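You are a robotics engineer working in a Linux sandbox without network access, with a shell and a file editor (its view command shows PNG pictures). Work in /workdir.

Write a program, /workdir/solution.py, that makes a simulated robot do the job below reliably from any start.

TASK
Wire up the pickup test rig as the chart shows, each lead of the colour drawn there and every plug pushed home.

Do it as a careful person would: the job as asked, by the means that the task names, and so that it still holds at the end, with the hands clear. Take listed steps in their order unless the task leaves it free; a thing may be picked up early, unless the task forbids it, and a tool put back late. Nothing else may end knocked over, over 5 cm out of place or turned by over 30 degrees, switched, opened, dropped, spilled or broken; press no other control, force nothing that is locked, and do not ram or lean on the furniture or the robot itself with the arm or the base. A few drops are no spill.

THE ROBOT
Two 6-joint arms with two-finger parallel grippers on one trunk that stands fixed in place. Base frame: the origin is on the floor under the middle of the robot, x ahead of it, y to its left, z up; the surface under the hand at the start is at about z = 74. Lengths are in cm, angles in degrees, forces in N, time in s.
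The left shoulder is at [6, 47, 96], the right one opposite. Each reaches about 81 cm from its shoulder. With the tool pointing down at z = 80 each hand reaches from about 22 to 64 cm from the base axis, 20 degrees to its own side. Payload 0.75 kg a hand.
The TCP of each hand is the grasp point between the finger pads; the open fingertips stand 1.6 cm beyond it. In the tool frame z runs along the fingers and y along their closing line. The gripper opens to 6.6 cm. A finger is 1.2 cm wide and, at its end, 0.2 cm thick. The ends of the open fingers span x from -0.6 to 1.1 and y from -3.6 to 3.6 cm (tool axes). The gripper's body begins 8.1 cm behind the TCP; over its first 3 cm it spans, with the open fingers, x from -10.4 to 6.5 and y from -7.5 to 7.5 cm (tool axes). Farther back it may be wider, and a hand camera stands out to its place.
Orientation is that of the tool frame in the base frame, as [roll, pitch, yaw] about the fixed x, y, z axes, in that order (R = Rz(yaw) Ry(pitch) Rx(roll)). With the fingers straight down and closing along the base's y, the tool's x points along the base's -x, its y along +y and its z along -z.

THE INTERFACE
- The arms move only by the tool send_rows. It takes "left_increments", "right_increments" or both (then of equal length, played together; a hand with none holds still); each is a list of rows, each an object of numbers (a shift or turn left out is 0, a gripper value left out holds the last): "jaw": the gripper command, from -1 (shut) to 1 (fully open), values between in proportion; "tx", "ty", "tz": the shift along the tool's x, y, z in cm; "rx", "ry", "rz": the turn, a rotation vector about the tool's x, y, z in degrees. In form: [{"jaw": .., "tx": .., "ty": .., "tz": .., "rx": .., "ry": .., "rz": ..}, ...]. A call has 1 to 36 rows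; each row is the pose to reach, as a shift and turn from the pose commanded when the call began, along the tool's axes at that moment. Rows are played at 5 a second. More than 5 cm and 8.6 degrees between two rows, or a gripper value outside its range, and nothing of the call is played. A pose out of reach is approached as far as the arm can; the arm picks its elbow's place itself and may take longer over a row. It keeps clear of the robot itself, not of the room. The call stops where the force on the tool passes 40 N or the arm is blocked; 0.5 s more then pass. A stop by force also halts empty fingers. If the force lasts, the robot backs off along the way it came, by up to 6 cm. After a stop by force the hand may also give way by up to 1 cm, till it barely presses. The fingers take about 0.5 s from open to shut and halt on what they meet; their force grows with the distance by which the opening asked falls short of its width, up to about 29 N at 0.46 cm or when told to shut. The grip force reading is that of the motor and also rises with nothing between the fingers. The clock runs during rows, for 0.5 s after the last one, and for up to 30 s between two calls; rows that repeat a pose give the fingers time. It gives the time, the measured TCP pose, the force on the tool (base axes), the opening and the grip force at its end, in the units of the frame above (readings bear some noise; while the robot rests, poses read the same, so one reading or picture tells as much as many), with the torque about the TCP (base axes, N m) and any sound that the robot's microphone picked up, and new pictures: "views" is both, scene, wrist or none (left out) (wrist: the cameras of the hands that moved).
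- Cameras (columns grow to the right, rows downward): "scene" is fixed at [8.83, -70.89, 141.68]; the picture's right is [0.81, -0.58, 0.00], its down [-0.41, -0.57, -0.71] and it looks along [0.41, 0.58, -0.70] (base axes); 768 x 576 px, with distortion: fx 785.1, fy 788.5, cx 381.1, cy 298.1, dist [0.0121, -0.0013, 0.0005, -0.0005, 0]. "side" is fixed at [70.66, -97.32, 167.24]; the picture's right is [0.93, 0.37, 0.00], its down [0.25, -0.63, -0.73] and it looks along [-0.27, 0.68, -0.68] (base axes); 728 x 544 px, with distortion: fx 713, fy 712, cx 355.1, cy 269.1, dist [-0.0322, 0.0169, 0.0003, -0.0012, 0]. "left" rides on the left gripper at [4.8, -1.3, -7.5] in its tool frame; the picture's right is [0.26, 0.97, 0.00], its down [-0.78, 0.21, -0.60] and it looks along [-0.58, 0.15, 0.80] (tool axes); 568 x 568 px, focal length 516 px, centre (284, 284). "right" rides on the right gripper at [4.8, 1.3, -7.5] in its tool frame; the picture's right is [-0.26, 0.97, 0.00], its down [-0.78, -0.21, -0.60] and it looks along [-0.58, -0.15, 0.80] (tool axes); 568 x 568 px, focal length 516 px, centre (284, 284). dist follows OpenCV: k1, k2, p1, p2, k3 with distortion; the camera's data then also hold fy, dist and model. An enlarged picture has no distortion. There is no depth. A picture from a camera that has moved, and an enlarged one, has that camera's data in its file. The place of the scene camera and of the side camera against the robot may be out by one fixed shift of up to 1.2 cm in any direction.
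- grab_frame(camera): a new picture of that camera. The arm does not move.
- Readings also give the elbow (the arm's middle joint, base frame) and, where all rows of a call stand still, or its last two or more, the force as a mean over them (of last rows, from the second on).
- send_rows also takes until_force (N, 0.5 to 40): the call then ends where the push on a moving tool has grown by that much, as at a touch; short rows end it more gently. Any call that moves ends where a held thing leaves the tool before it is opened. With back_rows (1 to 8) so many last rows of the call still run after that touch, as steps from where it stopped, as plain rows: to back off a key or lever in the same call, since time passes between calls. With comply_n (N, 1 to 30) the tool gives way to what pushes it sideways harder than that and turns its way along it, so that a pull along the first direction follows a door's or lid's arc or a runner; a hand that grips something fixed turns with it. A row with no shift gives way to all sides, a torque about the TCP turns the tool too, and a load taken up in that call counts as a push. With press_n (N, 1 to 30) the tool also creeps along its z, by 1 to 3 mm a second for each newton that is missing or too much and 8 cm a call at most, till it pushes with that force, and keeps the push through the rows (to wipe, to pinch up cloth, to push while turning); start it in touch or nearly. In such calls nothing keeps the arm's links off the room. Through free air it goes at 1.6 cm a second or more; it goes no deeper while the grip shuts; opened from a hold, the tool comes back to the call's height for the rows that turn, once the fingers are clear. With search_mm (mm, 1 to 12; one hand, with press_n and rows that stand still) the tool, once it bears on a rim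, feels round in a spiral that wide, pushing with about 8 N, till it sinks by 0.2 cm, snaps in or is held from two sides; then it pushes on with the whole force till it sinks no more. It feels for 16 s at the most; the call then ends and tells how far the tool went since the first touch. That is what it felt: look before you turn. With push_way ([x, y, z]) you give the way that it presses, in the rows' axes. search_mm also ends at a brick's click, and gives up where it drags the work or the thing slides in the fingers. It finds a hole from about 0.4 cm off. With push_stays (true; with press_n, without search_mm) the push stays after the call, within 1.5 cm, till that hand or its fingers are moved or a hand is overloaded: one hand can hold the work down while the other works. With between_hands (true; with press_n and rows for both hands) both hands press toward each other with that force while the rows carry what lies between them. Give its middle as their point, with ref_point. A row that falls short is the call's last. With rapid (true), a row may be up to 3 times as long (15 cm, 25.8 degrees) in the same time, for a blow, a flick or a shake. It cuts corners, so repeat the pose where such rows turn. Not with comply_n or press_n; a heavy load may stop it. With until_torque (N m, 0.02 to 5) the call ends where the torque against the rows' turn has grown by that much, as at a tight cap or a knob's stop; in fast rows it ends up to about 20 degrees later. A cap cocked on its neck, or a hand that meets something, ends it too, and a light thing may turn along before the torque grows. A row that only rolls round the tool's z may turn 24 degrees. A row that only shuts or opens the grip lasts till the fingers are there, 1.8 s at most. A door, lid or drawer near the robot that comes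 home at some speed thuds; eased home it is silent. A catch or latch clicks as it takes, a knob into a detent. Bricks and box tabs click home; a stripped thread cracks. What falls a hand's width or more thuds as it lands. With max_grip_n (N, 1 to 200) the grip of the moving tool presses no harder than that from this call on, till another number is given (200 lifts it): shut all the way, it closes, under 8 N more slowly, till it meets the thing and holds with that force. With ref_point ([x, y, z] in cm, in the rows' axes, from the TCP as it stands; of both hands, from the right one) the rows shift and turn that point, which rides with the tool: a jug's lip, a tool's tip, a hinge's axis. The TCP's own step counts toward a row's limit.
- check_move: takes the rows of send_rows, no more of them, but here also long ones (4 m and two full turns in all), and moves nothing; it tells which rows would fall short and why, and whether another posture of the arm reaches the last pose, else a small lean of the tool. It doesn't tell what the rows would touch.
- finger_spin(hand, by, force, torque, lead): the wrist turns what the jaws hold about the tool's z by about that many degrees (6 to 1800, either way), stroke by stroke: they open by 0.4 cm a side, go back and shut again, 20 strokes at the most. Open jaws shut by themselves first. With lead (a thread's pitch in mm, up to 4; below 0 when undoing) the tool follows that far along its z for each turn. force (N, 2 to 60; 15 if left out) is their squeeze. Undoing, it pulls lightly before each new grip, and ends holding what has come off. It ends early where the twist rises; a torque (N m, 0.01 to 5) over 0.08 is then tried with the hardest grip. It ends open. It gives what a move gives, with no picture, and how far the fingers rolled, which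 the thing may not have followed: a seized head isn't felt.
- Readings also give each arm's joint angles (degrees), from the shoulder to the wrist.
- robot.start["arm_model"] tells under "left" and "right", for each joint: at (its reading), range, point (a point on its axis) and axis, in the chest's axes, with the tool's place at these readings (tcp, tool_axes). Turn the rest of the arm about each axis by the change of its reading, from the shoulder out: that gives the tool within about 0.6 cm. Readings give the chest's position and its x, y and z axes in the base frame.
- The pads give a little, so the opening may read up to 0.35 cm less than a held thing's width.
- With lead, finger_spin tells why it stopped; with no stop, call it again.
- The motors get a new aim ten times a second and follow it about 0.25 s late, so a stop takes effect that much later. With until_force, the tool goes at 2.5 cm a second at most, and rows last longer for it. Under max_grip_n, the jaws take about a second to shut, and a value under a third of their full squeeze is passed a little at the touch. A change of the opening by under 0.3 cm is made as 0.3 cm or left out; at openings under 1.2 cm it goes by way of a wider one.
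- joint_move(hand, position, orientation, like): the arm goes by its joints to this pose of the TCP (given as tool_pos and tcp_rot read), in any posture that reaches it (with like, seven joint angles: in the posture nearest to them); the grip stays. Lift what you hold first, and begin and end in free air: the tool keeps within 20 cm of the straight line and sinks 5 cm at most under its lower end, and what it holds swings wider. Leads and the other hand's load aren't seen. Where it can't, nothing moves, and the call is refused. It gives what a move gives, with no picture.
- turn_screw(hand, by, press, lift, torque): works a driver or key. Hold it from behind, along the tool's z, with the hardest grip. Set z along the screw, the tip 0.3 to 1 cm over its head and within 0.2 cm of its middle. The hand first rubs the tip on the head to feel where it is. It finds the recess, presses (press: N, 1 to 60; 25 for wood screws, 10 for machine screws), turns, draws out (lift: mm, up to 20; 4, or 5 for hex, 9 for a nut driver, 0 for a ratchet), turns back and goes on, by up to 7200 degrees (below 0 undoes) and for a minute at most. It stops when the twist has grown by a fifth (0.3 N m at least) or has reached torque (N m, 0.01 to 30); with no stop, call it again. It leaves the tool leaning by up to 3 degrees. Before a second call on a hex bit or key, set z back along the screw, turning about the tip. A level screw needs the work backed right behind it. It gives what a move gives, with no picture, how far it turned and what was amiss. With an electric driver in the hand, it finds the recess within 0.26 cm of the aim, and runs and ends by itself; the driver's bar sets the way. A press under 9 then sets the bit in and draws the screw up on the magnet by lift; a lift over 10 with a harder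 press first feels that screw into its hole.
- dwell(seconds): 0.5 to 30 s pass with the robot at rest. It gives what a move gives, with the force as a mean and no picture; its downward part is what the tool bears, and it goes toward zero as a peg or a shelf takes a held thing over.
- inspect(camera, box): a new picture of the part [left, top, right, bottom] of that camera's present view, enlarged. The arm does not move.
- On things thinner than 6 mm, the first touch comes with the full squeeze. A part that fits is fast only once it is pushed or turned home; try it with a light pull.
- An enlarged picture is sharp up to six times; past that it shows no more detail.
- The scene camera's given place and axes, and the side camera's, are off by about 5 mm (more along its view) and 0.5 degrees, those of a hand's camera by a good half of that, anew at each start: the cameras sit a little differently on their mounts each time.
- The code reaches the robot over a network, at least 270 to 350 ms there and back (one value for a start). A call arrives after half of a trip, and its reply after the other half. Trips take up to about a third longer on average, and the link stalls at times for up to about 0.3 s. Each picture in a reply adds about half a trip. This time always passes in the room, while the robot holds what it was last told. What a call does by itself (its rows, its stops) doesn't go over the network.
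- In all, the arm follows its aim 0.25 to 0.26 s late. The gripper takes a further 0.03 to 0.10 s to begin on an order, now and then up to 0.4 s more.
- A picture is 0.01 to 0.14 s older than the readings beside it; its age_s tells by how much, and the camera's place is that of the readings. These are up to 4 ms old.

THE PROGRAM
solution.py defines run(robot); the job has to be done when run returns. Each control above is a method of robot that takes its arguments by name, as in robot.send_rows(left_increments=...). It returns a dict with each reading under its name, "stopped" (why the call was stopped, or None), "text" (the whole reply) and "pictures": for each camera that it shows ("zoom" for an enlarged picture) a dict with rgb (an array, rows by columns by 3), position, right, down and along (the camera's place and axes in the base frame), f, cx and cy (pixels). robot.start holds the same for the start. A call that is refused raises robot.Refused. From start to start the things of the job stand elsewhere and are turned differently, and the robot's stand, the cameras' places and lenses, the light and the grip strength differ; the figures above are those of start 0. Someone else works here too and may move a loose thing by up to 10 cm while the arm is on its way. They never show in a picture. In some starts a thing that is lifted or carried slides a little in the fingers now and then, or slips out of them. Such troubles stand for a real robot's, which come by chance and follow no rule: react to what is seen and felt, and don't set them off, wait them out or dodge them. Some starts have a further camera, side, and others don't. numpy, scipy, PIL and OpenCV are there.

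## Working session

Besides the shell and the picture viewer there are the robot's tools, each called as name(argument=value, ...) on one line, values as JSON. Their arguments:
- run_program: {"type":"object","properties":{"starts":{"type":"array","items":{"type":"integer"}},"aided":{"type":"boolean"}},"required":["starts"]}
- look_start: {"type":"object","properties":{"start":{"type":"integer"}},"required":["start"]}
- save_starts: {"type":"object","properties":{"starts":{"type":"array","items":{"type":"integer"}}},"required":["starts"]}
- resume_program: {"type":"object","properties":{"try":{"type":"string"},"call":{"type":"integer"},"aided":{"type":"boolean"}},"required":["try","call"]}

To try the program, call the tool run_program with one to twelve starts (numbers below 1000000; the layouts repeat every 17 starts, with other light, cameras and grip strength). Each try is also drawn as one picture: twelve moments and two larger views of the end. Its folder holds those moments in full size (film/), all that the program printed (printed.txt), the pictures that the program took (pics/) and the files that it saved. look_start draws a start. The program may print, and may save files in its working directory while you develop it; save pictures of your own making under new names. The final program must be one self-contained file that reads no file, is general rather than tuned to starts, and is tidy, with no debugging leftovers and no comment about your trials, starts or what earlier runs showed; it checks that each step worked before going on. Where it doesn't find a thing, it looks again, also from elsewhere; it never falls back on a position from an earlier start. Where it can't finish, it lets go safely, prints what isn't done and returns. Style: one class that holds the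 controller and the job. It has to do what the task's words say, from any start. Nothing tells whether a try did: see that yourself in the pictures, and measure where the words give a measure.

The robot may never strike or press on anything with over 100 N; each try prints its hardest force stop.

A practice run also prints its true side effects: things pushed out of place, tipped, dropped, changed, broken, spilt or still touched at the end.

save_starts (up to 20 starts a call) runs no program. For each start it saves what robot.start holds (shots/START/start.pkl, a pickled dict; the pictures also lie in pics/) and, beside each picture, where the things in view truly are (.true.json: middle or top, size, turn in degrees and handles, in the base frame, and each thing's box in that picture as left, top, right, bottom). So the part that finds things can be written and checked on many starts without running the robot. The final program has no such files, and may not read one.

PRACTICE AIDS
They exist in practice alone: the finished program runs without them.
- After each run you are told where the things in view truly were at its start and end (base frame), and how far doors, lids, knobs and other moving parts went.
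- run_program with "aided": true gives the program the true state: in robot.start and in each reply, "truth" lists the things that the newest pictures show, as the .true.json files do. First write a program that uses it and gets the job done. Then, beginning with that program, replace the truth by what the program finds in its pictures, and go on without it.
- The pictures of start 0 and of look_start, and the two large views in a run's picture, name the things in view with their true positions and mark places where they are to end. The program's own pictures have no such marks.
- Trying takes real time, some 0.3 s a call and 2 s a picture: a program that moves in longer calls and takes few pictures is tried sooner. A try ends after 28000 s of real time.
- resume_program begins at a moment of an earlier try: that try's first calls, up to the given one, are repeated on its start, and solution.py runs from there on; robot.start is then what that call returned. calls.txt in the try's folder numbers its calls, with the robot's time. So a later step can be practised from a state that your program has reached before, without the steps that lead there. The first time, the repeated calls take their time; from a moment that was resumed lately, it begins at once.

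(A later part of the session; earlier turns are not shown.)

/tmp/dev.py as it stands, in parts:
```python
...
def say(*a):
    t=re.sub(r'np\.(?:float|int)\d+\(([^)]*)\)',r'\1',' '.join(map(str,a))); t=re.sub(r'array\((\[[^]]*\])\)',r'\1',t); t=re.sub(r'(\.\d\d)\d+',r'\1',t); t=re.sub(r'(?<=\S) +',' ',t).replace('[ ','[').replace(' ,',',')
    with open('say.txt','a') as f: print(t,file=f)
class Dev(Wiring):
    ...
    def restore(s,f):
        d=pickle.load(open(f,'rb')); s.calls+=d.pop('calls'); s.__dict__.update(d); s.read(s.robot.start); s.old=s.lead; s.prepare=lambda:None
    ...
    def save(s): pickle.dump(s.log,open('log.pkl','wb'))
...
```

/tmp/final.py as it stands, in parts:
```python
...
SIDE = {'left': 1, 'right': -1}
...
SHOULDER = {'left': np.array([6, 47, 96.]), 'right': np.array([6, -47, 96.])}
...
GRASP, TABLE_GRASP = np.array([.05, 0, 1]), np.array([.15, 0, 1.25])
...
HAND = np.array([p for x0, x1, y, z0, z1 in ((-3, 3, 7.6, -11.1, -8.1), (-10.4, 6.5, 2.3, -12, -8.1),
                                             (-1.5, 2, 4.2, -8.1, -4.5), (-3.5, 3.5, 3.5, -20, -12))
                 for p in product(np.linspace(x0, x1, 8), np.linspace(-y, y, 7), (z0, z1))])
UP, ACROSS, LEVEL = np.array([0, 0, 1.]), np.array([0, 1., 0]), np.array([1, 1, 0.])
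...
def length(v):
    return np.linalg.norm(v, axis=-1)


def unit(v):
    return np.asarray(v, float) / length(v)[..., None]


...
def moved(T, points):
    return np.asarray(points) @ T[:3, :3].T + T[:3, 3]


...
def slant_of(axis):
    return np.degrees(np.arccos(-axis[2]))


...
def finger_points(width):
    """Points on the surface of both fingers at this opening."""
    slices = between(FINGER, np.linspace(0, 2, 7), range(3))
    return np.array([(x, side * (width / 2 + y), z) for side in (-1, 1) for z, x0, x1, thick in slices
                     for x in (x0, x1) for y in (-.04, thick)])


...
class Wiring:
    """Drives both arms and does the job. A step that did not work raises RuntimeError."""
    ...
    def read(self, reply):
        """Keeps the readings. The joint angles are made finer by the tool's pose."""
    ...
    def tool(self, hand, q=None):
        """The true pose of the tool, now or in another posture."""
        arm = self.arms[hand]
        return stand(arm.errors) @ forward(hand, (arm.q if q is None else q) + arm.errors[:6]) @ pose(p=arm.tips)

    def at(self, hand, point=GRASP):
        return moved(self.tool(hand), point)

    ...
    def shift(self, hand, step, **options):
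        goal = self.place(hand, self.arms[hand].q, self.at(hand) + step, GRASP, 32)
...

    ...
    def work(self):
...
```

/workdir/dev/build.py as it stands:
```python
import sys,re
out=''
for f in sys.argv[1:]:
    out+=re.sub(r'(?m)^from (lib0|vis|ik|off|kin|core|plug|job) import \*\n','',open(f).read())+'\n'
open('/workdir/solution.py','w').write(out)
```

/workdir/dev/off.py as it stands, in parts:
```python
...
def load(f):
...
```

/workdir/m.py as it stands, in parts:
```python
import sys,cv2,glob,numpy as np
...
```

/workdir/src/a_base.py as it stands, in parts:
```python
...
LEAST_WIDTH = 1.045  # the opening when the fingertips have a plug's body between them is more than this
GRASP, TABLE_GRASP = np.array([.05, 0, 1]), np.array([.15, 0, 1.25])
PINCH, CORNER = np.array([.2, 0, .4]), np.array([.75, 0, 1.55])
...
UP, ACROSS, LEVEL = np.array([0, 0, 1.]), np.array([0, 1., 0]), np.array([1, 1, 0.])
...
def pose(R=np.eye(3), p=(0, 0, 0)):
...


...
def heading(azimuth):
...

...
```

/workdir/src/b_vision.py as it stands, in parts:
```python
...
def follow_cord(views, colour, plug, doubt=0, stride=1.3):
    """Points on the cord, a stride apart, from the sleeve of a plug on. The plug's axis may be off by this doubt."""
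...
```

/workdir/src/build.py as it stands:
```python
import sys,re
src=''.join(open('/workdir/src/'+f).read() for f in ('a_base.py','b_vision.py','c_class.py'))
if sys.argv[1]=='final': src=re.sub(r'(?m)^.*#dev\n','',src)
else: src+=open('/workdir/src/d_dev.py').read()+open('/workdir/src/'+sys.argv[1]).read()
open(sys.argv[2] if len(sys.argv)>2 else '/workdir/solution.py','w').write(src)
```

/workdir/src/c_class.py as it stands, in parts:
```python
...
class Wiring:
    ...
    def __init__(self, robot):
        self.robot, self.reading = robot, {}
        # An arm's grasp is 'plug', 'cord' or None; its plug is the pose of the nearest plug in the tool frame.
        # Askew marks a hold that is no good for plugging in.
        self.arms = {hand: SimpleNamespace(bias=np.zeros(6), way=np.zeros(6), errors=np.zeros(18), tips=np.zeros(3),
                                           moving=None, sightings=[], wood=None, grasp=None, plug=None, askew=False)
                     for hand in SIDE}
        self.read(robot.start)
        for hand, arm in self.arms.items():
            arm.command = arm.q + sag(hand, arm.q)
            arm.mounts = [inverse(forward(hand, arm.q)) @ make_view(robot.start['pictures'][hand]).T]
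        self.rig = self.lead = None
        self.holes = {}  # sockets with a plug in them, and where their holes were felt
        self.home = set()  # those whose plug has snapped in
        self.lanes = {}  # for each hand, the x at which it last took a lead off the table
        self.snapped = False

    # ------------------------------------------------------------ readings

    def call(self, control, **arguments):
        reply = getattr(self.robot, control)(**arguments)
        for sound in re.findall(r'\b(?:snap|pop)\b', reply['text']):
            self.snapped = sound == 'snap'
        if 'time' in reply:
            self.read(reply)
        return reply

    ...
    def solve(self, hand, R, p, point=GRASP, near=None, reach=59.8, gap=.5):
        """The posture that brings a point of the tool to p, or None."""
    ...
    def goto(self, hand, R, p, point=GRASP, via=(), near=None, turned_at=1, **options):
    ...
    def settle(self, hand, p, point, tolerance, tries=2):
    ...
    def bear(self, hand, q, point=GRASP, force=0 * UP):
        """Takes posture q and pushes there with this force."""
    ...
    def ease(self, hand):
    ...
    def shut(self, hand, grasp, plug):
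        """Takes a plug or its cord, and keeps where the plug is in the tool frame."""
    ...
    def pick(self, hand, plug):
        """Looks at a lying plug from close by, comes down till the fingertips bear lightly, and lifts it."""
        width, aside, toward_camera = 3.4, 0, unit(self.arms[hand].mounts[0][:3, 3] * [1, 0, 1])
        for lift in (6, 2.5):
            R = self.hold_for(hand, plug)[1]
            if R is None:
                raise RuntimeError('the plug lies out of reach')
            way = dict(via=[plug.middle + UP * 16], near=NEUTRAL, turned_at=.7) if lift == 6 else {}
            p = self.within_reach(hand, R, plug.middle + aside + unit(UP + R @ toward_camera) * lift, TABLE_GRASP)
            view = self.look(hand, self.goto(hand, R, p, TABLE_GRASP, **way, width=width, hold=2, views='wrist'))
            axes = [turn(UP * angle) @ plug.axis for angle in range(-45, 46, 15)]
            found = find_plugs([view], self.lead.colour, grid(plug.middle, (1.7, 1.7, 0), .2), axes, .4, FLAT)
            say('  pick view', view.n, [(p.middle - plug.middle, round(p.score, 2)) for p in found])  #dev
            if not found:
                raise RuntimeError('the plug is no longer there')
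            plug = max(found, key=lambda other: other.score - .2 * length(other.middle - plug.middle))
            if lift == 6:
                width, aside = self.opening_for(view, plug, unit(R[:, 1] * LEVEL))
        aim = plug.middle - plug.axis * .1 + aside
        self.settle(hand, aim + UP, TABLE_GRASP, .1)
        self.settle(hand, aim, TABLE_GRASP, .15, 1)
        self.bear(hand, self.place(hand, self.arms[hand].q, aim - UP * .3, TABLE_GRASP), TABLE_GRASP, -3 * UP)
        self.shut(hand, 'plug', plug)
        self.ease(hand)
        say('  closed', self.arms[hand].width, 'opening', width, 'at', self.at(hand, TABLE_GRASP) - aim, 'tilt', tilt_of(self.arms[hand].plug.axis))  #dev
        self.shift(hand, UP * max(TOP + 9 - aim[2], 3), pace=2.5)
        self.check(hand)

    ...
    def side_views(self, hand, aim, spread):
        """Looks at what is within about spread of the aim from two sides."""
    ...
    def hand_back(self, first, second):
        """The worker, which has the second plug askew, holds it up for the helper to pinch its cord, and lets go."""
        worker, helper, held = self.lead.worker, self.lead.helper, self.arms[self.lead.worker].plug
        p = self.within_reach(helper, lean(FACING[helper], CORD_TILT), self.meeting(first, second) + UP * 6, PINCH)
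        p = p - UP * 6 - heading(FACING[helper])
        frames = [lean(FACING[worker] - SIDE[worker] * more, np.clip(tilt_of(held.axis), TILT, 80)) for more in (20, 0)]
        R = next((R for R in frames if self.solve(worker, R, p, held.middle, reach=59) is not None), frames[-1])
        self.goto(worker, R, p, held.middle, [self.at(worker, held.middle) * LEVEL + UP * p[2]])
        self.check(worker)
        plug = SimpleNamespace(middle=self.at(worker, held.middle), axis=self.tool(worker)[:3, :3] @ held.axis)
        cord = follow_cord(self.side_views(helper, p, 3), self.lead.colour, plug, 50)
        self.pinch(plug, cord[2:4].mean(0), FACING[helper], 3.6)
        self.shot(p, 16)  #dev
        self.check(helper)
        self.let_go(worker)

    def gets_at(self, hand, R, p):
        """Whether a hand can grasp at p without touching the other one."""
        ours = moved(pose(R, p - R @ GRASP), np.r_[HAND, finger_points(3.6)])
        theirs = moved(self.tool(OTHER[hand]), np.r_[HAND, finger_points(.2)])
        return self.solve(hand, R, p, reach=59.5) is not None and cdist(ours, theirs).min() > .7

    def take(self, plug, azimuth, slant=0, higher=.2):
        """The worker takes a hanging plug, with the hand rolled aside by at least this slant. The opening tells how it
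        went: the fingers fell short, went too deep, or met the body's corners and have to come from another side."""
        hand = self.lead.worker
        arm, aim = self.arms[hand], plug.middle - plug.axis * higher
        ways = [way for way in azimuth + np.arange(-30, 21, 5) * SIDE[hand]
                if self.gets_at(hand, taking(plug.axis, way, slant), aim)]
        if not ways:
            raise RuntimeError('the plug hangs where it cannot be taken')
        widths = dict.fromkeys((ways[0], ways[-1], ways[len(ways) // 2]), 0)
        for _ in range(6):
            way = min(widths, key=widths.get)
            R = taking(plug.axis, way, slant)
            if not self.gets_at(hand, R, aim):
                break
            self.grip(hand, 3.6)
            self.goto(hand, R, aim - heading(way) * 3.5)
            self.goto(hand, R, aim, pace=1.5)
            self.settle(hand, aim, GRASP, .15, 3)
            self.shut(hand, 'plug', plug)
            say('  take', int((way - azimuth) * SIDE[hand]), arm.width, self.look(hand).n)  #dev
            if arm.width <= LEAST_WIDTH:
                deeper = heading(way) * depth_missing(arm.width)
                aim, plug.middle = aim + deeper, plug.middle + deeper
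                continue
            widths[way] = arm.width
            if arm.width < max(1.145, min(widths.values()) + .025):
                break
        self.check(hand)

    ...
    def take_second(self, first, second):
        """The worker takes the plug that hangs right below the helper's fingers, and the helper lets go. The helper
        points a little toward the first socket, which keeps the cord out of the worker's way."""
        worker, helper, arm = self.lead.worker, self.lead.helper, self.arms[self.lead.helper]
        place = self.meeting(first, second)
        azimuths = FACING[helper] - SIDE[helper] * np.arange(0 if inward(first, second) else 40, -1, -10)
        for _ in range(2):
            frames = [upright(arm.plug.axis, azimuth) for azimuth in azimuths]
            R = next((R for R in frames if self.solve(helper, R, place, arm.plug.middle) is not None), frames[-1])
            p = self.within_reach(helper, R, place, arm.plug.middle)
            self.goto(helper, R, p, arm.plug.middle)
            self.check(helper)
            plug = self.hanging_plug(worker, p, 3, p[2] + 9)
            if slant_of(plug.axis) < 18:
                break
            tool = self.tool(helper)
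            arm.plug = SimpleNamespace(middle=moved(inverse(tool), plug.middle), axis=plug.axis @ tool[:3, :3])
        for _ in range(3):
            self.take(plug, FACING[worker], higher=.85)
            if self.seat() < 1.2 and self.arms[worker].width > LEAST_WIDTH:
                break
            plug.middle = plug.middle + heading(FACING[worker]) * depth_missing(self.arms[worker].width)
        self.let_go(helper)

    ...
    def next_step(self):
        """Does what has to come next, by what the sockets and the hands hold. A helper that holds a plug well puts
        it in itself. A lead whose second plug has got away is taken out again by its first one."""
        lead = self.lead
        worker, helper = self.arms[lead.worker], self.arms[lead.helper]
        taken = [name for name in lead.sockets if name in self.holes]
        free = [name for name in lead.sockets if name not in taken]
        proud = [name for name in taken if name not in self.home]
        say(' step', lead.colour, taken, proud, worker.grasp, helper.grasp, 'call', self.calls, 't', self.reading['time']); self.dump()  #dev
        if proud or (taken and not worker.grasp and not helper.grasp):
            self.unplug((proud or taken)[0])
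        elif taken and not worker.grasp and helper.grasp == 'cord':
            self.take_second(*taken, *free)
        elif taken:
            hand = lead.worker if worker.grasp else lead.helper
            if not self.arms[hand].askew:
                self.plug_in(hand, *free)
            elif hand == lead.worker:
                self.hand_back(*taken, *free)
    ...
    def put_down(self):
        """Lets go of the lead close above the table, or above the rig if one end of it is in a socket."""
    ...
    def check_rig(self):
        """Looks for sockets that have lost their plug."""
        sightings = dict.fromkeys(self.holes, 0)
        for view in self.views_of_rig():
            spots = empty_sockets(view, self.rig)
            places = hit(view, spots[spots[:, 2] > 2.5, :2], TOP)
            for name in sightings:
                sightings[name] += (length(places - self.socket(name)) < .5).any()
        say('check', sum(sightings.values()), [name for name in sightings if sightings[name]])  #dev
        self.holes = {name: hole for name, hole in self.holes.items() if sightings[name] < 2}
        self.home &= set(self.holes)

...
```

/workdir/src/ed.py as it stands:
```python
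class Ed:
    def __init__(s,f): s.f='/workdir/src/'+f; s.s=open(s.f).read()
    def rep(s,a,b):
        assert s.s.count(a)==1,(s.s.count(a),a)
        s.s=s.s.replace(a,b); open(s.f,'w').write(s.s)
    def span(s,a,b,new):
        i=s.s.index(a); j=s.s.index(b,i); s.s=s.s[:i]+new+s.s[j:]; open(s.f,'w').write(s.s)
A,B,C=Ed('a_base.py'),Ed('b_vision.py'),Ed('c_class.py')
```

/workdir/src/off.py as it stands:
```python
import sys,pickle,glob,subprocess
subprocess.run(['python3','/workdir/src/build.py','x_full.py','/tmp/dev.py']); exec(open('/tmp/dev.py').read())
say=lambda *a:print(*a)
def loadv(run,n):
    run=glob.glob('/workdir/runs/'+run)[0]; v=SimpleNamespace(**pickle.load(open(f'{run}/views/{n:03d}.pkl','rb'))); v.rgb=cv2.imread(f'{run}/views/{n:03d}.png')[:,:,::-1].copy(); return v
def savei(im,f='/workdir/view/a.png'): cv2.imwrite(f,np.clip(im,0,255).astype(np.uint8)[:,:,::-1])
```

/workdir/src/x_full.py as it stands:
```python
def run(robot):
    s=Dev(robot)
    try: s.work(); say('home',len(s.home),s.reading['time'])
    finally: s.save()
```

```bash
cd /workdir; cat > /tmp/depth.py <<'E'
import re,glob,numpy as np,collections
T=collections.defaultdict(dict)
num=lambda s:[float(x) for x in s.replace(',',' ').split()]
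for f in sorted(glob.glob('runs/05[46]_*/say.txt')):
    L=open(f).read().split('\n'); s=int(f.split('start')[1].split('/')[0])
    for i,l in enumerate(L):
        if l.startswith('  seated'):
            ntake=0
            for m in L[i::-1]:
                if m.startswith('  hanging'): break
                ntake+=m.startswith('  take')
            name=None
            for m in L[i+1:i+12]:
                if m.startswith('  approach'): name=' '.join(m.split()[1:3])
                if m.startswith('  ref') and name:
                    h=num(re.search(r'hole \[([^]]*)\]',m).group(1)); se=num(re.search(r'seen \[([^]]*)\]',m).group(1))
                    T[(s%17,s)].setdefault(name,(h[0]-se[0],h[2],ntake)); break
names=['selector middle','selector neck','amp in','amp power','selector bridge','volume out','volume in']
print(names)
for k in sorted(T): print(k,' | '.join('%5.2f %5.2f %d'%T[k][n] if n in T[k] else ' '*13 for n in names))
E
python3 /tmp/depth.py; sed -n '/^def fingertip_shift/,/^def /p;/^def held_plug/,/^def /p' src/b_vision.py
```

```text
['selector middle', 'selector neck', 'amp in', 'amp power', 'selector bridge', 'volume out', 'volume in']
(0, 102)  0.26 -0.16 3 |  0.40 -0.21 1 |  0.21 -0.13 2 |  0.44 -0.20 1 |  0.18 -0.09 1 |  0.18 -0.10 1 |  0.27 -0.10 1
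(1, 103)  0.08 -0.10 3 |  0.17 -0.12 3 |  0.04 -0.05 1 |  0.32 -0.18 3 |  0.31 -0.14 3 |  0.23 -0.08 1 |  0.26 -0.13 3
(2, 104)               |  0.21 -0.13 3 | -0.14  0.08 1 |  0.07 -0.02 3 |  0.11 -0.07 1 |  0.24 -0.13 1 |  0.23 -0.10 1
(2, 121)               |  0.09 -0.07 2 | -0.20  0.08 1 | -0.03 -0.01 4 |  0.40 -0.19 3 |  0.12 -0.06 1 |  0.32 -0.13 1
(3, 122)  0.15 -0.11 3 |  0.14 -0.07 2 |  0.02 -0.02 4 |  0.17 -0.13 2 |  0.42 -0.23 3 |  0.23 -0.13 1 |  0.40 -0.20 2
(4, 123)  0.19 -0.17 2 |  0.28 -0.19 1 |  0.42 -0.21 1 |  0.09 -0.06 3 |  0.21 -0.09 1 |  0.08 -0.02 1 |  0.14 -0.10 3
(5, 107)  0.11 -0.08 1 |  0.27 -0.14 3 |  0.17 -0.14 1 |  0.35 -0.21 3 |  0.06 -0.00 1 |  0.20 -0.11 1 |  0.53 -0.27 2
(6, 125)  0.11 -0.06 3 |  0.09 -0.05 2 |  0.29 -0.15 4 |  0.33 -0.17 2 |  0.19 -0.10 3 |  0.07 -0.01 8 |  0.11 -0.07 2
(7, 58)  0.42 -0.20 1 |  0.25 -0.19 2 | -0.02  0.02 1 |  0.29 -0.18 3 | -0.25  0.14 2 | -0.22  0.11 5 | -0.07  0.04 3
(7, 109)  0.31 -0.13 1 |  0.04 -0.04 2 | -0.22  0.11 2 |               | -0.15  0.09 1 | -0.41  0.22 3 |  0.02 -0.01 3
(7, 126)  0.09 -0.05 1 |  0.02 -0.03 2 |  0.01  0.01 1 |               | -0.25  0.17 1 | -0.38  0.27 6 |              
(8, 127)  0.24 -0.14 2 |  0.20 -0.11 3 |  0.26 -0.15 1 |  0.41 -0.22 2 |  0.29 -0.13 1 |  0.16 -0.10 1 |  0.29 -0.13 3
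(9, 111)  0.10 -0.04 1 |  0.29 -0.14 1 |  0.21 -0.11 1 |  0.34 -0.21 3 |  0.31 -0.15 3 |  0.35 -0.16 4 |  0.22 -0.13 2
(9, 128)  0.01  0.00 1 |  0.04 -0.04 1 |  0.06 -0.04 1 |  0.33 -0.17 2 |  0.23 -0.13 3 |  0.17 -0.09 1 |  0.19 -0.12 1
(10, 129)  0.45 -0.20 1 |  0.30 -0.16 1 |  0.20 -0.12 1 |  0.43 -0.24 3 |  0.08 -0.05 2 |  0.13 -0.10 4 | -0.01 -0.02 2
(11, 113)  0.06 -0.03 1 |  0.31 -0.13 1 |  0.23 -0.10 1 |  0.38 -0.20 2 |  0.27 -0.15 3 |  0.07 -0.03 1 |  0.81 -0.23 2
(11, 130)  0.31 -0.19 1 |  0.27 -0.14 3 |  0.32 -0.19 1 |  0.50 -0.29 3 |  0.30 -0.15 3 |  0.29 -0.18 3 |  1.05 -0.34 3
(12, 131)  0.14 -0.10 1 |  0.15 -0.09 2 |  0.02 -0.01 4 |  0.23 -0.11 3 | -0.04  0.05 2 |  0.03  0.00 1 |  0.04 -0.05 3
(13, 115)  0.50 -0.27 1 |  0.13 -0.11 1 |  0.22 -0.14 1 |  1.23 -0.35 1 |  0.09 -0.07 2 |  0.03 -0.04 1 |  0.24 -0.13 3
(13, 132)  0.70 -0.29 1 |  0.45 -0.24 1 |  0.26 -0.15 1 |  0.08 -0.07 2 |  0.36 -0.16 3 |  0.10 -0.05 1 |  0.19 -0.09 2
(14, 48)  0.15 -0.08 3 |  0.16 -0.08 3 |  0.02 -0.01 1 |  0.22 -0.11 2 |  0.50 -0.28 3 |  0.50 -0.26 4 |  0.43 -0.25 1
(15, 117)  0.14 -0.10 2 |  0.12 -0.08 2 |  0.01 -0.01 2 |  0.28 -0.14 2 | -0.07  0.03 2 |  0.31 -0.19 1 |  0.54 -0.26 1
(16, 118)  0.22 -0.12 1 |  0.24 -0.12 3 |  0.18 -0.14 4 |  0.43 -0.27 3 |  0.48 -0.25 1 |  0.23 -0.13 1 |  0.13 -0.10 1
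(16, 135)  0.49 -0.25 2 |  0.32 -0.18 3 |  0.39 -0.18 1 |  0.71 -0.36 2 |  0.12 -0.08 2 |  0.17 -0.05 1 |  0.19 -0.09 3
def fingertip_shift(views):
    """Where the open fingertips are seen, from where the camera's place would put them (tool axes)."""
    view, image = views[0], np.median([log_colour(view, .8) for view in views], 0)
    T, points, outward = inverse(view.tool) @ view.T, [], []
    for side in (-1, 1):
        corners = np.array([(-.2, 0, 1.6), (.8, 0, 1.6), (.8, .12, 1.6), (1, .85, .6)]) + ACROSS * view.width / 2
        corners[:, 1] *= side
        uv = project(view, corners, T)
        for i in (0, 2):
            normal = unit((uv[i + 1] - uv[i])[::-1] * [1, -1])
            points += list(between(corners[i:i + 2], np.linspace(.08, .92, 8), (0, 1)))
            outward += [normal * np.sign(normal @ (uv[i] - uv.mean(0)))] * 8
    shift = np.zeros(3)
    for half, step, band in (((.7, .5, .9), .06, 4), ((.22,) * 3, .03, 1.3), ((.075,) * 3, .01, 1.3)):
        shifts = grid(shift, half, step)
        uv, out = project(view, shifts[:, None] + points, T), band * np.array(outward)
        edge = (sample(image, uv + out) - sample(image, uv - out)).mean(2).clip(0)
        shift = shifts[np.log((edge / (edge + .5)).reshape(len(shifts), 4, -1).mean(2) + .05).mean(1).argmax()]
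    return shift


# ---------------------------------------------------------------- plugs and cords
# A plug's pose is the middle of its body and its axis, which points toward the pin.

INSIDE = np.array([*product((-1, -.35, .35, 1), (-.4, 0, .4)), (-1.6, 0), (-2, 0), (-2.5, 0)]).T
FLAT = np.eye(3)[:2]
FLAT_AXES = np.array([heading(a) for a in range(0, 360, 15)])


def directions(spacing):
def held_plug(views, colour, guess):
    """The pose, in the tool frame, of the plug between the fingers. Only edges that stay put in all views count."""
    view, shape = views[0], outline(colour, True)
    T, askew = inverse(view.tool) @ view.T, np.cross(ACROSS, guess.axis)
    images = [layers(other, colour, 1.1, 35, False)[..., :4] for other in views]
    part = shape[5].astype(int)
    parts, band = np.eye(6)[part] / np.bincount(part), np.array([.08, .05, .14, .07, .04, .045])[part]
    along_pin = (BODY + PIN[colour] - np.arange(.07, .6, .075))[:, None]

    def score(middles, axes):
        inner, outer, body = plug_pixels(view, T, middles, axes, shape, band)
        pin = project(view, middles[:, None] + along_pin * axes[:, None], T)
        steps = [length((sample(i, inner) - sample(i, outer))[..., :3]) for i in images]
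        step = np.exp(np.log(np.add(steps, .03)).mean(0))
        fill = np.mean([sample(i, body)[..., 3].mean(1) for i in images], 0)
        broken = np.mean([length(np.diff(sample(i, pin)[..., :3], axis=1)).max(1) for i in images], 0)
        odd = .5 * np.minimum(broken, .6) + .02 * np.log1p((axes @ askew / .07) ** 2) + .02 * (axes[:, 1] / .03) ** 2
        return np.sqrt(fill) * np.exp(np.log((step / (step + .4)) @ parts).mean(1) - odd)

    middles = guess.middle + grid((0, 0, 0), (1.21, .21, 0), .06) @ [guess.axis, ACROSS, askew]
    axes = [turn(ACROSS * angle) @ guess.axis for angle in range(-30, 31, 3)]
    scores = np.array([score(middles, np.tile(axis, (len(middles), 1))) for axis in axes])
    fits = []
    for k in np.argsort(-scores.max(1))[:3]:
        shifts, turns = np.array([axes[k], ACROSS]), np.array([np.cross(ACROSS, axes[k]) * .8, ACROSS * .3])
        moves = np.block([[shifts, 0 * shifts], [0 * turns, turns]])
        fits.append(polish(score, middles[scores[k].argmax()], axes[k], moves, .03, 3))
    return max(fits, key=lambda fit: fit.score)


def plug_slip(before, after, plug):
```

```bash
cd /workdir; cat > /tmp/pk.py <<'E'
exec(open('/workdir/src/off.py').read())
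np.set_printoptions(precision=2,suppress=True)
for run,cs,h in (('056_start126',(224,271),'right'),):
  L=pickle.load(open(f'runs/{run}/log.pkl','rb'))
  st=pickle.load(open(sorted(glob.glob(f'runs/{run}/states/*.pkl'))[0],'rb')); w=Wiring.__new__(Wiring); w.__dict__.update(st)
  for c in cs:
   for i in range(c-6,c+2):
    n,k,o=L[i]
    if 'time' in o:
        r=k.get(h+'_increments',[{}]); w.read(o); T=w.tool(h); F=moved(T,finger_points(o[h+'_gripper_width'])); H=moved(T,HAND)
        print(i,len(r),r[-1].get('jaw'),w.at(h,TABLE_GRASP),'y',T[:3,1],'tilt %.0f'%slant_of(T[:3,2]),'fing %.2f hand %.2f'%(F[:,2].min(),H[:,2].min()),o[h+'_contact_force'],o[h+'_gripper_width'],o[h+'_joint angles'][3],(o['stopped'] or '')[:10])
   print()
E
python3 /tmp/pk.py; python3 m.py 4 380 056_126 v92 v93 v114 v115
```

```text
218 4 0.030303030303030276 [ 64.56 -13.99  77.02] y [ 0.93 -0.34  0.09] tilt 40 fing 76.24 hand 77.24 [-8.5, -3.8, 2.1] 3.38 50.0 
219 2 None [ 64.67 -14.2   75.67] y [ 0.93 -0.35  0.08] tilt 40 fing 74.91 hand 75.97 [-6.9, -2.3, 1.8] 3.38 48.8 
220 2 None [ 64.86 -14.13  74.8 ] y [ 0.93 -0.35  0.08] tilt 40 fing 74.05 hand 75.11 [-11.2, -4.5, 4.6] 3.38 46.6 
221 4 None [ 64.85 -14.17  74.8 ] y [ 0.93 -0.35  0.07] tilt 40 fing 74.06 hand 75.10 [-1.1, -0.3, 10.0] 3.35 46.7 
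222 3 -1.0 [ 64.44 -13.86  74.69] y [ 0.94 -0.34  0.06] tilt 40 fing 74.04 hand 75.05 [-4.5, -2.0, 0.7] 1.08 47.0 stopped in
223 1 None [ 64.43 -13.87  74.69] y [ 0.94 -0.34  0.07] tilt 40 fing 74.04 hand 75.06 [-6.3, -2.8, 0.2] 1.08 47.0 
224 1 None [ 64.36 -13.86  74.66] y [ 0.94 -0.34  0.06] tilt 39 fing 74.01 hand 75.09 [-6.5, -2.1, 0.5] 1.08 46.8 

265 27 0.030303030303030276 [ 64.53 -13.97  81.1 ] y [ 0.89 -0.46  0.01] tilt 41 fing 80.49 hand 81.33 [-9.2, -3.6, 2.0] 3.38 52.6 
266 4 0.02160567579401329 [ 64.32 -13.67  77.15] y [ 0.9  -0.43  0.  ] tilt 40 fing 76.56 hand 77.58 [-7.8, -3.1, 2.7] 3.38 49.7 
267 2 None [ 64.43 -13.38  75.67] y [ 0.9  -0.43 -0.  ] tilt 40 fing 75.07 hand 76.11 [-10.2, -4.1, 1.9] 3.38 47.1 
268 2 None [ 64.24 -13.46  75.44] y [ 0.9  -0.43 -0.01] tilt 39 fing 74.83 hand 75.94 [8.4, 3.5, -2.5] 3.38 47.7 
269 2 None [ 64.39 -13.36  74.71] y [ 0.9  -0.43 -0.01] tilt 40 fing 74.10 hand 75.17 [-9.7, -2.9, 2.5] 3.38 46.4 
270 4 None [ 64.44 -13.37  74.67] y [ 0.9  -0.43 -0.02] tilt 40 fing 74.04 hand 75.11 [-7.2, -4.3, 9.7] 3.32 45.5 
271 3 -1.0 [ 64.82 -13.7   74.68] y [ 0.9  -0.43 -0.01] tilt 40 fing 74.07 hand 75.07 [0.8, -0.2, 6.8] 1.08 45.5 
272 4 None [ 64.81 -13.66  74.68] y [ 0.9  -0.44 -0.01] tilt 40 fing 74.07 hand 75.04 [3.8, 0.9, 0.1] 1.08 45.4 
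```

View /workdir/view/a.png

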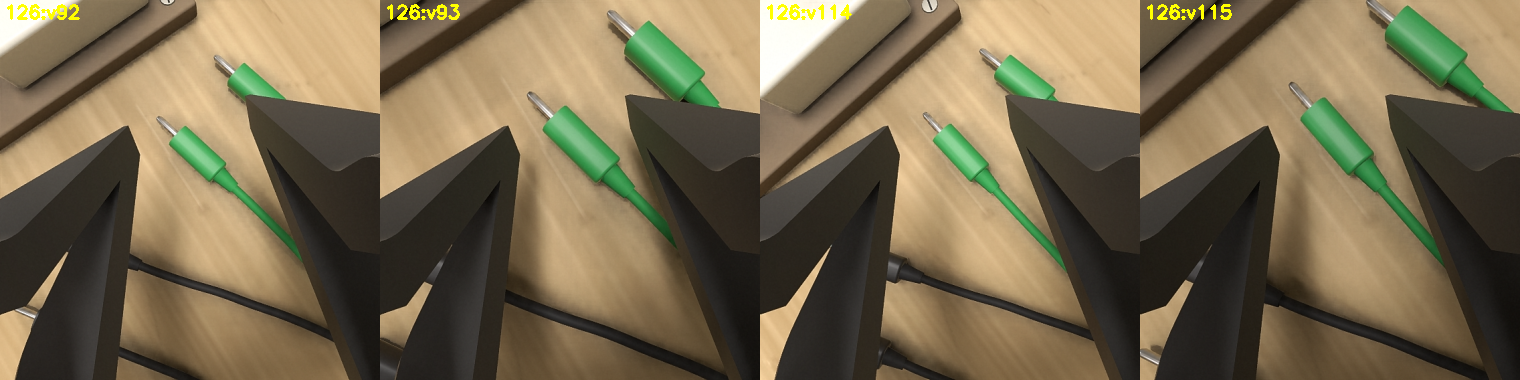

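```bash
cd /workdir; cat > /tmp/pk2.py <<'E'
exec(open('/workdir/src/off.py').read())
R=[]
for d in sorted(glob.glob('runs/05[46]_*')):
  L=pickle.load(open(d+'/log.pkl','rb'))
  st=pickle.load(open(sorted(glob.glob(d+'/states/*.pkl'))[0],'rb')); w=Wiring.__new__(Wiring); w.__dict__.update(st)
  for i,(n,k,o) in enumerate(L):
    for h in SIDE:
      r=k.get(h+'_increments')
      if r and r[-1].get('jaw')==-1 and o[h+'_tool_pos'][2]<77.5 and 'time' in L[i-1][2]:
        p=L[i-1][2]; w.read(p); T=w.tool(h); rad=unit((T[:3,3]-SHOULDER[h])*LEVEL); z0=w.at(h,TABLE_GRASP)[2]; w.read(o)
        R.append((p[h+'_contact_force'][2],o[h+'_contact_force'][2],abs(T[:3,1]@rad),abs(T[2,1]),p[h+'_joint angles'][3],z0,w.at(h,TABLE_GRASP)[2]-z0,bool(o['stopped']),length(o[h+'_contact_force'])))
R=np.array(R); print(len(R)); print(np.percentile(R,[0,5,25,50,75,95,100],0).round(2)); print(R[R[:,2]>.6].round(2))
E
python3 /tmp/pk2.py
```

```text
167
[[  1.3    0.7    0.32   0.    42.1   74.34  -0.19   0.     4.97]
 [  6.06   5.42   0.56   0.01  44.9   74.41  -0.06   0.     6.28]
 [  9.     6.95   0.81   0.02  74.3   74.49  -0.03   0.     7.88]
 [ 11.1    8.1    0.91   0.03  94.    74.53  -0.02   0.     9.34]
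 [ 14.2    9.45   0.97   0.03 120.9   74.57  -0.01   0.    10.92]
 [ 20.84  13.49   1.     0.05 137.37  74.65   0.     0.    14.8 ]
 [ 28.1   19.8    1.     0.17 146.4   75.05   0.04   1.    21.01]]
[[10.    6.3   0.98 ... -0.01  0.    7.81]
 [11.7   7.7   0.91 ... -0.02  0.   10.01]
 [ 8.5   7.3   0.93 ... -0.02  0.    9.51]
 ...
 [12.3   8.9   0.83 ... -0.03  0.    9.7 ]
 [21.4  12.8   0.9  ... -0.06  0.   12.93]
 [12.2   7.3   0.91 ... -0.01  0.    7.62]]
```

```bash
cd /workdir; python3 m.py 4 400 056_126 s8 s9 s10 v282-287 v289-291; python3 - <<'E'
import pickle
L=pickle.load(open('/workdir/runs/056_start126/log.pkl','rb'))
for i in range(688,718):
    n,k,o=L[i]
    if 'time' in o: print(i,n[:4],[x[0] for x in k if 'incr' in x],o['left_tool_pos'],o['left_gripper_width'],o['left_contact_force'],o['right_tool_pos'],o['right_gripper_width'],'POP' if 'pop' in o['text'] else '')
E
```

```text
689 send ['r'] [53.04, 19.22, 107.72] 2.98 [0.0, -0.1, -0.2] [40.24, 0.21, 84.12] 1.08 
691 send ['l'] [53.04, 19.22, 107.72] 2.98 [0.4, 0.8, -0.3] [40.24, 0.19, 84.15] 1.08 
692 send ['l'] [53.42, 25.19, 109.9] 2.98 [7.9, 0.5, 0.2] [40.23, 0.18, 84.17] 1.08 
693 send ['l'] [53.65, 32.62, 110.02] 2.98 [6.7, 0.6, 1.0] [40.24, 0.14, 84.2] 1.08 
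694 send ['l'] [35.27, 61.58, 105.15] 2.98 [5.2, 1.9, 1.0] [40.23, 0.17, 84.28] 1.08 
695 join [] [35.26, 61.57, 105.14] 2.98 [1.0, 0.3, -0.5] [40.23, 0.16, 84.3] 1.08 
696 send ['r'] [35.26, 61.58, 105.15] 2.98 [-0.4, -0.8, -0.5] [47.91, 5.89, 91.57] 1.08 
697 send ['l'] [41.73, 14.04, 92.17] 6.57 [-2.5, 3.9, 0.5] [47.92, 5.93, 91.58] 1.08 
698 send ['l'] [46.55, 15.83, 92.32] 6.57 [-4.2, 1.6, 1.0] [47.95, 5.95, 91.59] 1.08 
699 send ['l'] [45.08, 17.04, 94.85] 3.6 [5.1, -3.4, -12.6] [47.94, 5.96, 91.57] 1.08 
700 send ['l'] [47.4, 12.79, 94.19] 3.66 [-15.4, 13.5, -16.9] [47.94, 5.97, 91.56] 1.08 
701 send ['l'] [47.18, 12.22, 94.37] 3.66 [-13.4, 14.0, -23.9] [47.94, 5.97, 91.55] 1.08 
702 send ['l'] [47.1, 12.05, 94.39] 3.66 [-12.2, 14.2, -24.9] [47.94, 5.98, 91.54] 1.08 
703 send ['l'] [46.83, 10.59, 95.76] 0.19 [-3.7, 3.9, -18.0] [47.95, 5.93, 91.51] 1.08 POP
706 send ['r'] [46.64, 10.33, 95.93] 0.19 [-4.8, 1.0, -17.4] [47.96, 5.98, 91.56] 2.98 
707 send ['r'] [46.63, 10.3, 95.98] 0.19 [-3.7, 2.1, -17.5] [48.21, 0.82, 94.09] 2.98 
708 send ['r'] [46.58, 10.2, 96.05] 0.19 [-2.8, 2.1, -17.3] [47.95, -5.82, 105.96] 2.98 
709 send ['l'] [49.36, 9.1, 95.15] 0.15 [-12.0, 4.5, -5.2] [47.92, -5.9, 105.9] 2.98 
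711 send ['r'] [49.4, 9.1, 95.14] 0.19 [-10.5, 3.4, -4.7] [42.44, 1.28, 92.38] 6.57 
712 send ['r'] [49.41, 9.09, 95.14] 0.19 [-8.8, 4.0, -5.6] [42.81, 0.56, 91.48] 6.57 
713 join [] [49.41, 9.09, 95.13] 0.19 [-9.3, 2.5, -5.1] [42.85, 0.59, 91.56] 6.57 
714 send ['r'] [49.4, 9.1, 95.12] 0.15 [-7.3, 1.8, -4.7] [46.11, -2.83, 90.8] 6.57 
715 send ['l'] [47.25, 3.34, 95.87] 0.15 [-12.7, 14.4, -18.6] [46.2, -2.71, 90.9] 6.57 
717 send ['r'] [47.3, 3.26, 95.84] 0.15 [-11.5, 14.4, -18.8] [42.65, 1.34, 92.19] 6.57 
```

View /workdir/view/a.png

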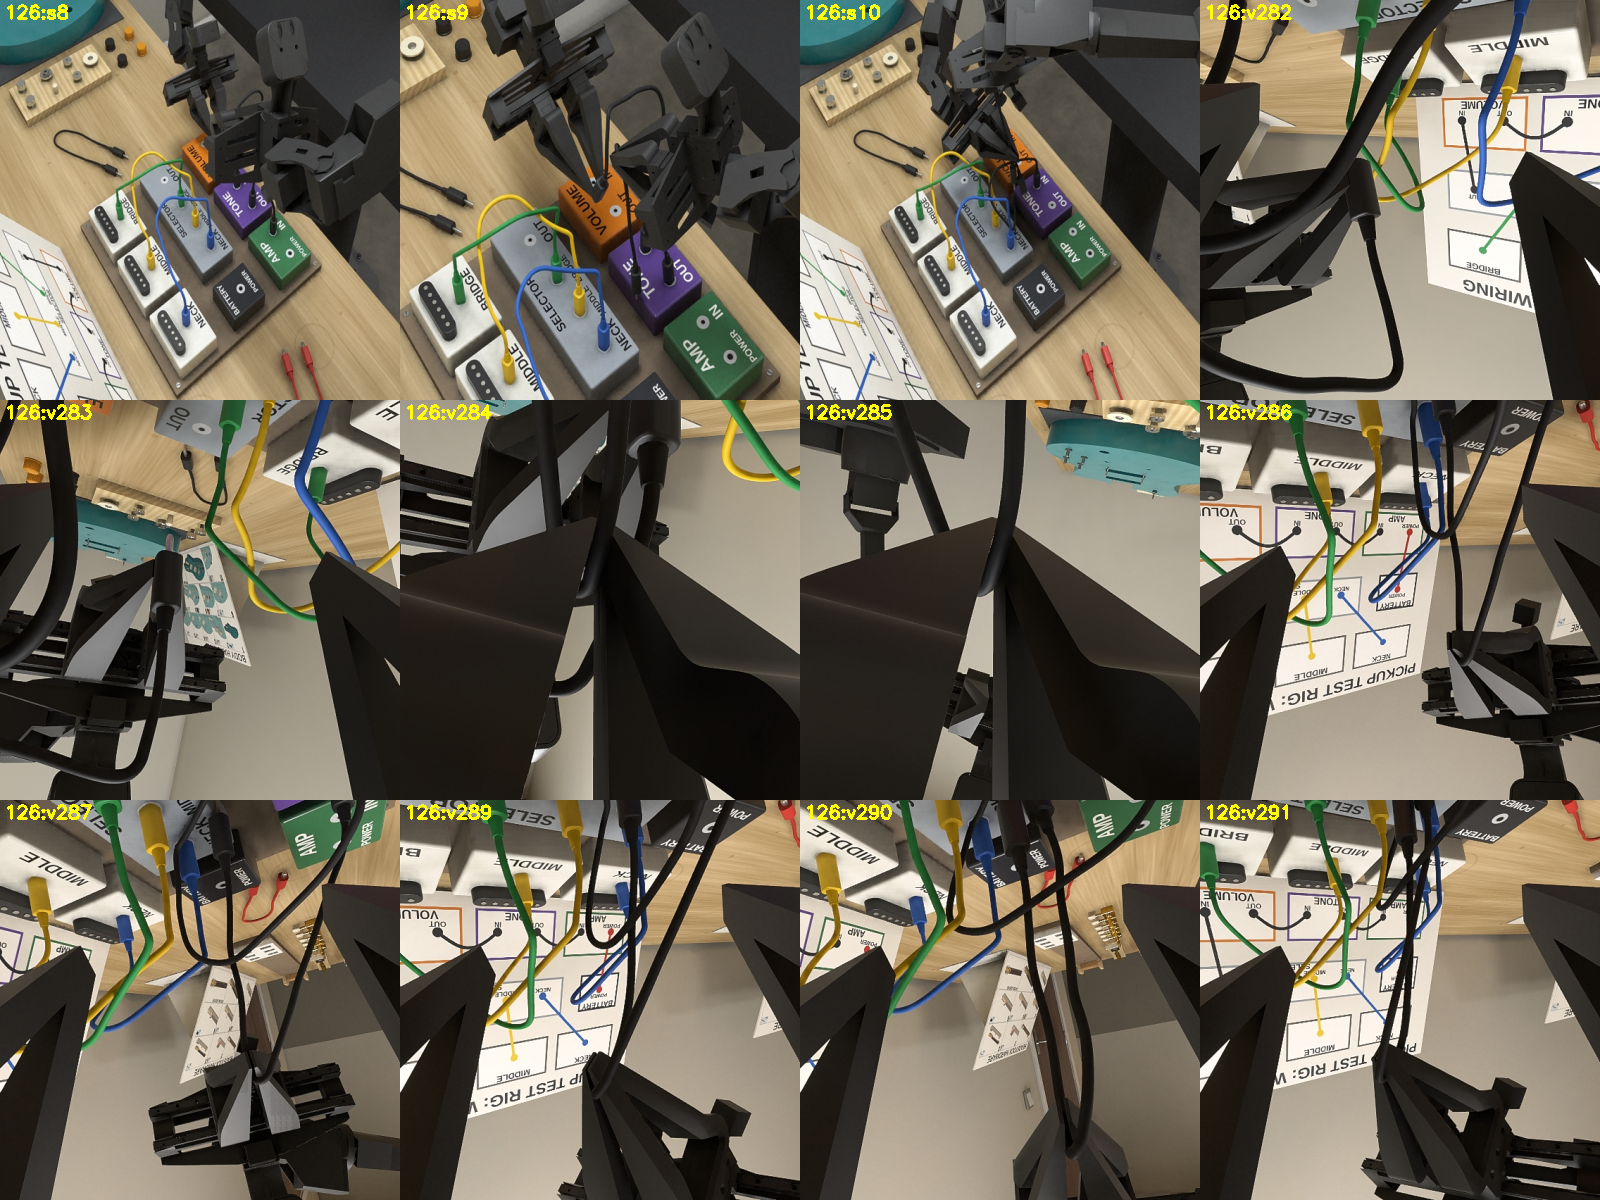

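```bash
cd /workdir; for f in runs/04[3-9]*/say.txt runs/05*/say.txt; do awk -v f=$f '/^ step/{s=$0} /heard:.*pop/{print substr(f,6,13), substr(s,1,70), "|", substr(p,1,40)} {p=$0}' $f; done | head -50
```

```text
043_start35/s  step black ['selector out'] [] None None call 474 t 1469.4 |    press -15.0 tilt 50.0 [0.01 -0.05 0.3
043_start49/s  step black ['tone in'] [] None None call 469 t 1374.3 |    press -22.0 tilt 49.99 [0.24 0.01 0.8
044_start53/s  step red ['battery'] [] plug None call 516 t 1540.4 |   in hand 193 [1.05 0.21 1.64] was [0.86
045_start35/s  step black ['selector out'] [] None None call 497 t 1513.3 |    press -15.0 tilt 50.0 [0.04 -0.02 0.6
045_start35/s  step red ['battery'] [] None None call 691 t 2064.1 |    press -12.0 tilt 50.0 [-0.01 0.05 0.3
045_start46/s  step black ['selector out'] [] None None call 545 t 1656.0 |    press -18.0 tilt 50.0 [0.01 -0.04 0.7
045_start46/s  step red ['battery'] [] None None call 718 t 2158.1 |    press -15.0 tilt 50.0 [-0. 0.04 0.45]
045_start47/s  step red ['battery'] [] None cord call 539 t 1629.2 |  step red ['battery'] [] None cord call 
045_start47/s  step red ['battery'] [] None None call 548 t 1641.7 |    press -12.0 tilt 50.0 [-0.05 -0.04 0.
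045_start49/s  step black ['tone out'] [] None None call 368 t 1087.1 |    press -12.0 tilt 50.0 [-0.02 0.06 0.3
045_start53/s  step red ['battery'] [] None None call 550 t 1671.9 |    press -12.0 tilt 50.0 [-0.04 0. 0.23]
045_start58/s  step green ['bridge pickup'] [] None None call 296 t 885.9 |    press -20.0 tilt 50.0 [0.36 -0.08 0.6
045_start58/s  step green ['bridge pickup'] [] None None call 404 t 1182.2 |    press -24.0 tilt 50.0 [0.34 -0.01 0.2
046_start35/s  step black ['tone out'] [] None None call 376 t 1136.4 |    press -18.0 tilt 49.99 [0.16 -0.03 0.
046_start45/s  step blue ['neck pickup'] [] None None call 221 t 713.6 |    press -18.0 tilt 50.0 [0.23 0.04 0.87
046_start45/s  step black ['tone out'] [] None None call 484 t 1447.6 |    press -15.0 tilt 49.99 [0.02 0.01 0.3
046_start49/s  step yellow ['middle pickup'] [] None None call 144 t 537.7 |    press -24.0 tilt 50.0 [0.39 0.07 0.85
046_start50/s  step yellow ['middle pickup'] [] None None call 146 t 532.9 |    press -20.0 tilt 50.0 [0.23 0.01 0.64
046_start53/s  step blue ['neck pickup'] [] None None call 249 t 814.8 |    press -18.0 tilt 50.0 [0.31 0.02 0.73
046_start59/s  step yellow ['middle pickup'] [] None None call 146 t 495.8 |    press -22.0 tilt 50.0 [0.2 0.09 0.96]
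046_start68/s  step blue ['neck pickup'] [] None None call 231 t 745.4 |    press -18.0 tilt 50.0 [0.15 0.07 0.86
050_start48/s  step yellow ['middle pickup'] [] None None call 220 t 554.5 |    press -24.0 tilt 50.0 [0.36 0.16 0.96
054_start109/  step black ['tone in'] [] None None call 643 t 1590.5 |    press -22.0 tilt 50.0 [0.26 -0.04 0.7
054_start115/  step red ['battery'] [] None None call 851 t 2174.7 |    press -9.0 tilt 50.0 [-0.02 -0.03 0.2
056_start126/  step black ['tone in'] [] plug None call 695 t 1822.8 |   pinch [48.17 10.87 96.27] kink 0.0 azi
056_start126/  step black ['tone in'] [] None cord call 708 t 1849.7 |   hanging [286, 287] [([2.22, 3.21, -4.8
```

```bash
cd /workdir/src; cp c_class.py old/c_class_056.py; cp a_base.py old/a_base_056.py; python3 - <<'E'
from ed import *
A.rep('''GRASP, TABLE_GRASP = np.array([.05, 0, 1]), np.array([.15, 0, 1.25])''','''GRASP, TABLE_GRASP, AIR_GRASP = np.array([.05, 0, 1]), np.array([.15, 0, 1.25]), np.array([.2, 0, .8])''')
C.rep('''        ours = moved(pose(R, p - R @ GRASP), np.r_[HAND, finger_points(3.6)])''','''        ours = moved(pose(R, p - R @ AIR_GRASP), np.r_[HAND, finger_points(3.6)])''')
C.rep('''        return self.solve(hand, R, p, reach=59.5) is not None and cdist''','''        return self.solve(hand, R, p, AIR_GRASP, reach=59.5) is not None and cdist''')
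C.rep('''            self.goto(hand, R, aim - heading(way) * 3.5)
            self.goto(hand, R, aim, pace=1.5)
            self.settle(hand, aim, GRASP, .15, 3)
''','''            self.goto(hand, R, aim - heading(way) * 3.7, AIR_GRASP)
            self.goto(hand, R, aim, AIR_GRASP, pace=1.5)
            self.settle(hand, aim, AIR_GRASP, .15, 3)
''')
C.rep('''        self.shut(hand, 'plug', plug)
        self.ease(hand)
        say('  closed\'''','''        self.bear(hand, self.arms[hand].q, TABLE_GRASP, UP)
        self.shut(hand, 'plug', plug)
        self.ease(hand)
        say('  closed\'''')
C.rep('''        """Looks at a lying plug from close by, comes down till the fingertips bear lightly, and lifts it."""''','''        """Looks at a lying plug from close by, comes down till the fingertips touch, eases off, and lifts the plug."""''')
C.rep('''        cord = follow_cord(self.side_views(helper, p, 3), self.lead.colour, plug, 50)''','''        cord = follow_cord(self.side_views(helper, p + UP * 4.5, 3), self.lead.colour, plug, 50)''')
C.rep('''        self.snapped = False

    # ---''','''        self.snapped = False  # the plug that is being worked on has snapped in
        self.popped = False  # a plug that was home has been heard to come out

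    # ---''')
C.rep('''            self.snapped = sound == 'snap'
''','''            self.snapped = sound == 'snap'
            self.popped |= sound == 'pop' and self.home == set(self.holes)
''')
C.rep('''        if proud or (taken and not worker.grasp and not helper.grasp):
''','''        if self.popped:
            self.put_down()
            self.check_rig()
            raise RuntimeError('a plug has been pulled out')
        if proud or (taken and not worker.grasp and not helper.grasp):
''')
C.rep('''        sightings = dict.fromkeys(self.holes, 0)
''','''        self.popped, sightings = False, dict.fromkeys(self.holes, 0)
''')
C.rep('''            for _ in range(2):
                for colour, first''','''            for _ in range(3):
                for colour, first''')
E
cat x_seat.py; sed -n '/^def follow_cord/,/^def /p' b_vision.py; ls ../runs/056_start126/states | tr '\n' ' '
```

```text
class W(Dev):
    def find_hole(s,hand,*a):
        r=Dev.find_hole(s,hand,*a)
        if s.done<3:
            s.done+=1; s.shift(hand,UP*4); s.shift(hand,UP*9); s.arms[hand].askew=True; raise RuntimeError('on purpose')
        return r
def run(robot):
    s=W(robot); s.restore(STATE); s.done=0
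    for a in s.arms.values(): a.moving=None
    try:
        for _ in range(14):
            if s.home>=set(s.lead.sockets): break
            try: s.next_step()
            except RuntimeError as e: say('FAIL',e); s.regroup()
    finally: s.save()
STATE='/workdir/runs/046_start47/states/0067.pkl'
LIGHT=3
def follow_cord(views, colour, plug, doubt=0, stride=1.3):
    """Points on the cord, a stride apart, from the sleeve of a plug on. The plug's axis may be off by this doubt."""
    images = [layers(view, colour, .8, 5) for view in views]
    axes = np.r_[[plug.axis], DIRECTIONS[DIRECTIONS @ plug.axis > np.cos(np.radians(doubt))]]
    paths, scores = plug.middle - axes[:, None] * np.array([[2.6 - stride], [2.6]]), 2 * axes @ plug.axis
    for _ in range(5):
        straight = unit(paths[:, -1] - paths[:, -2]) @ DIRECTIONS.T
        old, new = np.nonzero(straight > .6)
        lines = paths[old, -1:] + DIRECTIONS[new, None] * np.linspace(.25, 1, 4)[:, None] * stride
        fit = np.prod([cord_likeness(view, image, lines, [.33]) + .2 for view, image in zip(views, images)], 0)
        scores = scores[old] + np.log(fit) + 1.5 * straight[old, new] + .3 * DIRECTIONS[new, 2]
        best = np.argsort(-scores)[:40]
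        paths, scores = np.concatenate([paths[old[best]], lines[best, -1:]], 1), scores[best]
    return paths[0, 1:]


def cord_in_fingers(view, colour):
0026.pkl 0038.pkl 0049.pkl 0070.pkl 0094.pkl 0116.pkl 0127.pkl 0138.pkl 0159.pkl 0189.pkl 0213.pkl 0235.pkl 0273.pkl 0283.pkl 0305.pkl 0331.pkl 0363.pkl 0375.pkl 0406.pkl 0427.pkl 0439.pkl 0450.pkl 0470.pkl 0496.pkl 0518.pkl 0530.pkl 0540.pkl 0562.pkl 0628.pkl 0695.pkl 0708.pkl 0769.pkl 0784.pkl 0795.pkl 0823.pkl 
```

```bash
cd /workdir/src; cat > x_seat.py <<'E'
class W(Dev):
    def find_hole(s,hand,*a):
        r=Dev.find_hole(s,hand,*a)
        if s.done<2:
            s.done+=1; s.shift(hand,UP*4); s.shift(hand,UP*9); s.arms[hand].askew=True; s.fails-=1; raise RuntimeError('on purpose')
        return r
def run(robot):
    s=W(robot); s.restore(STATE); s.done=0
    try: s.work(); say('home',len(s.home),s.reading['time'])
    finally: s.save()
STATE='/workdir/runs/056_start126/states/0562.pkl'
E
python3 build.py x_seat.py
```

```text
(no output)
```

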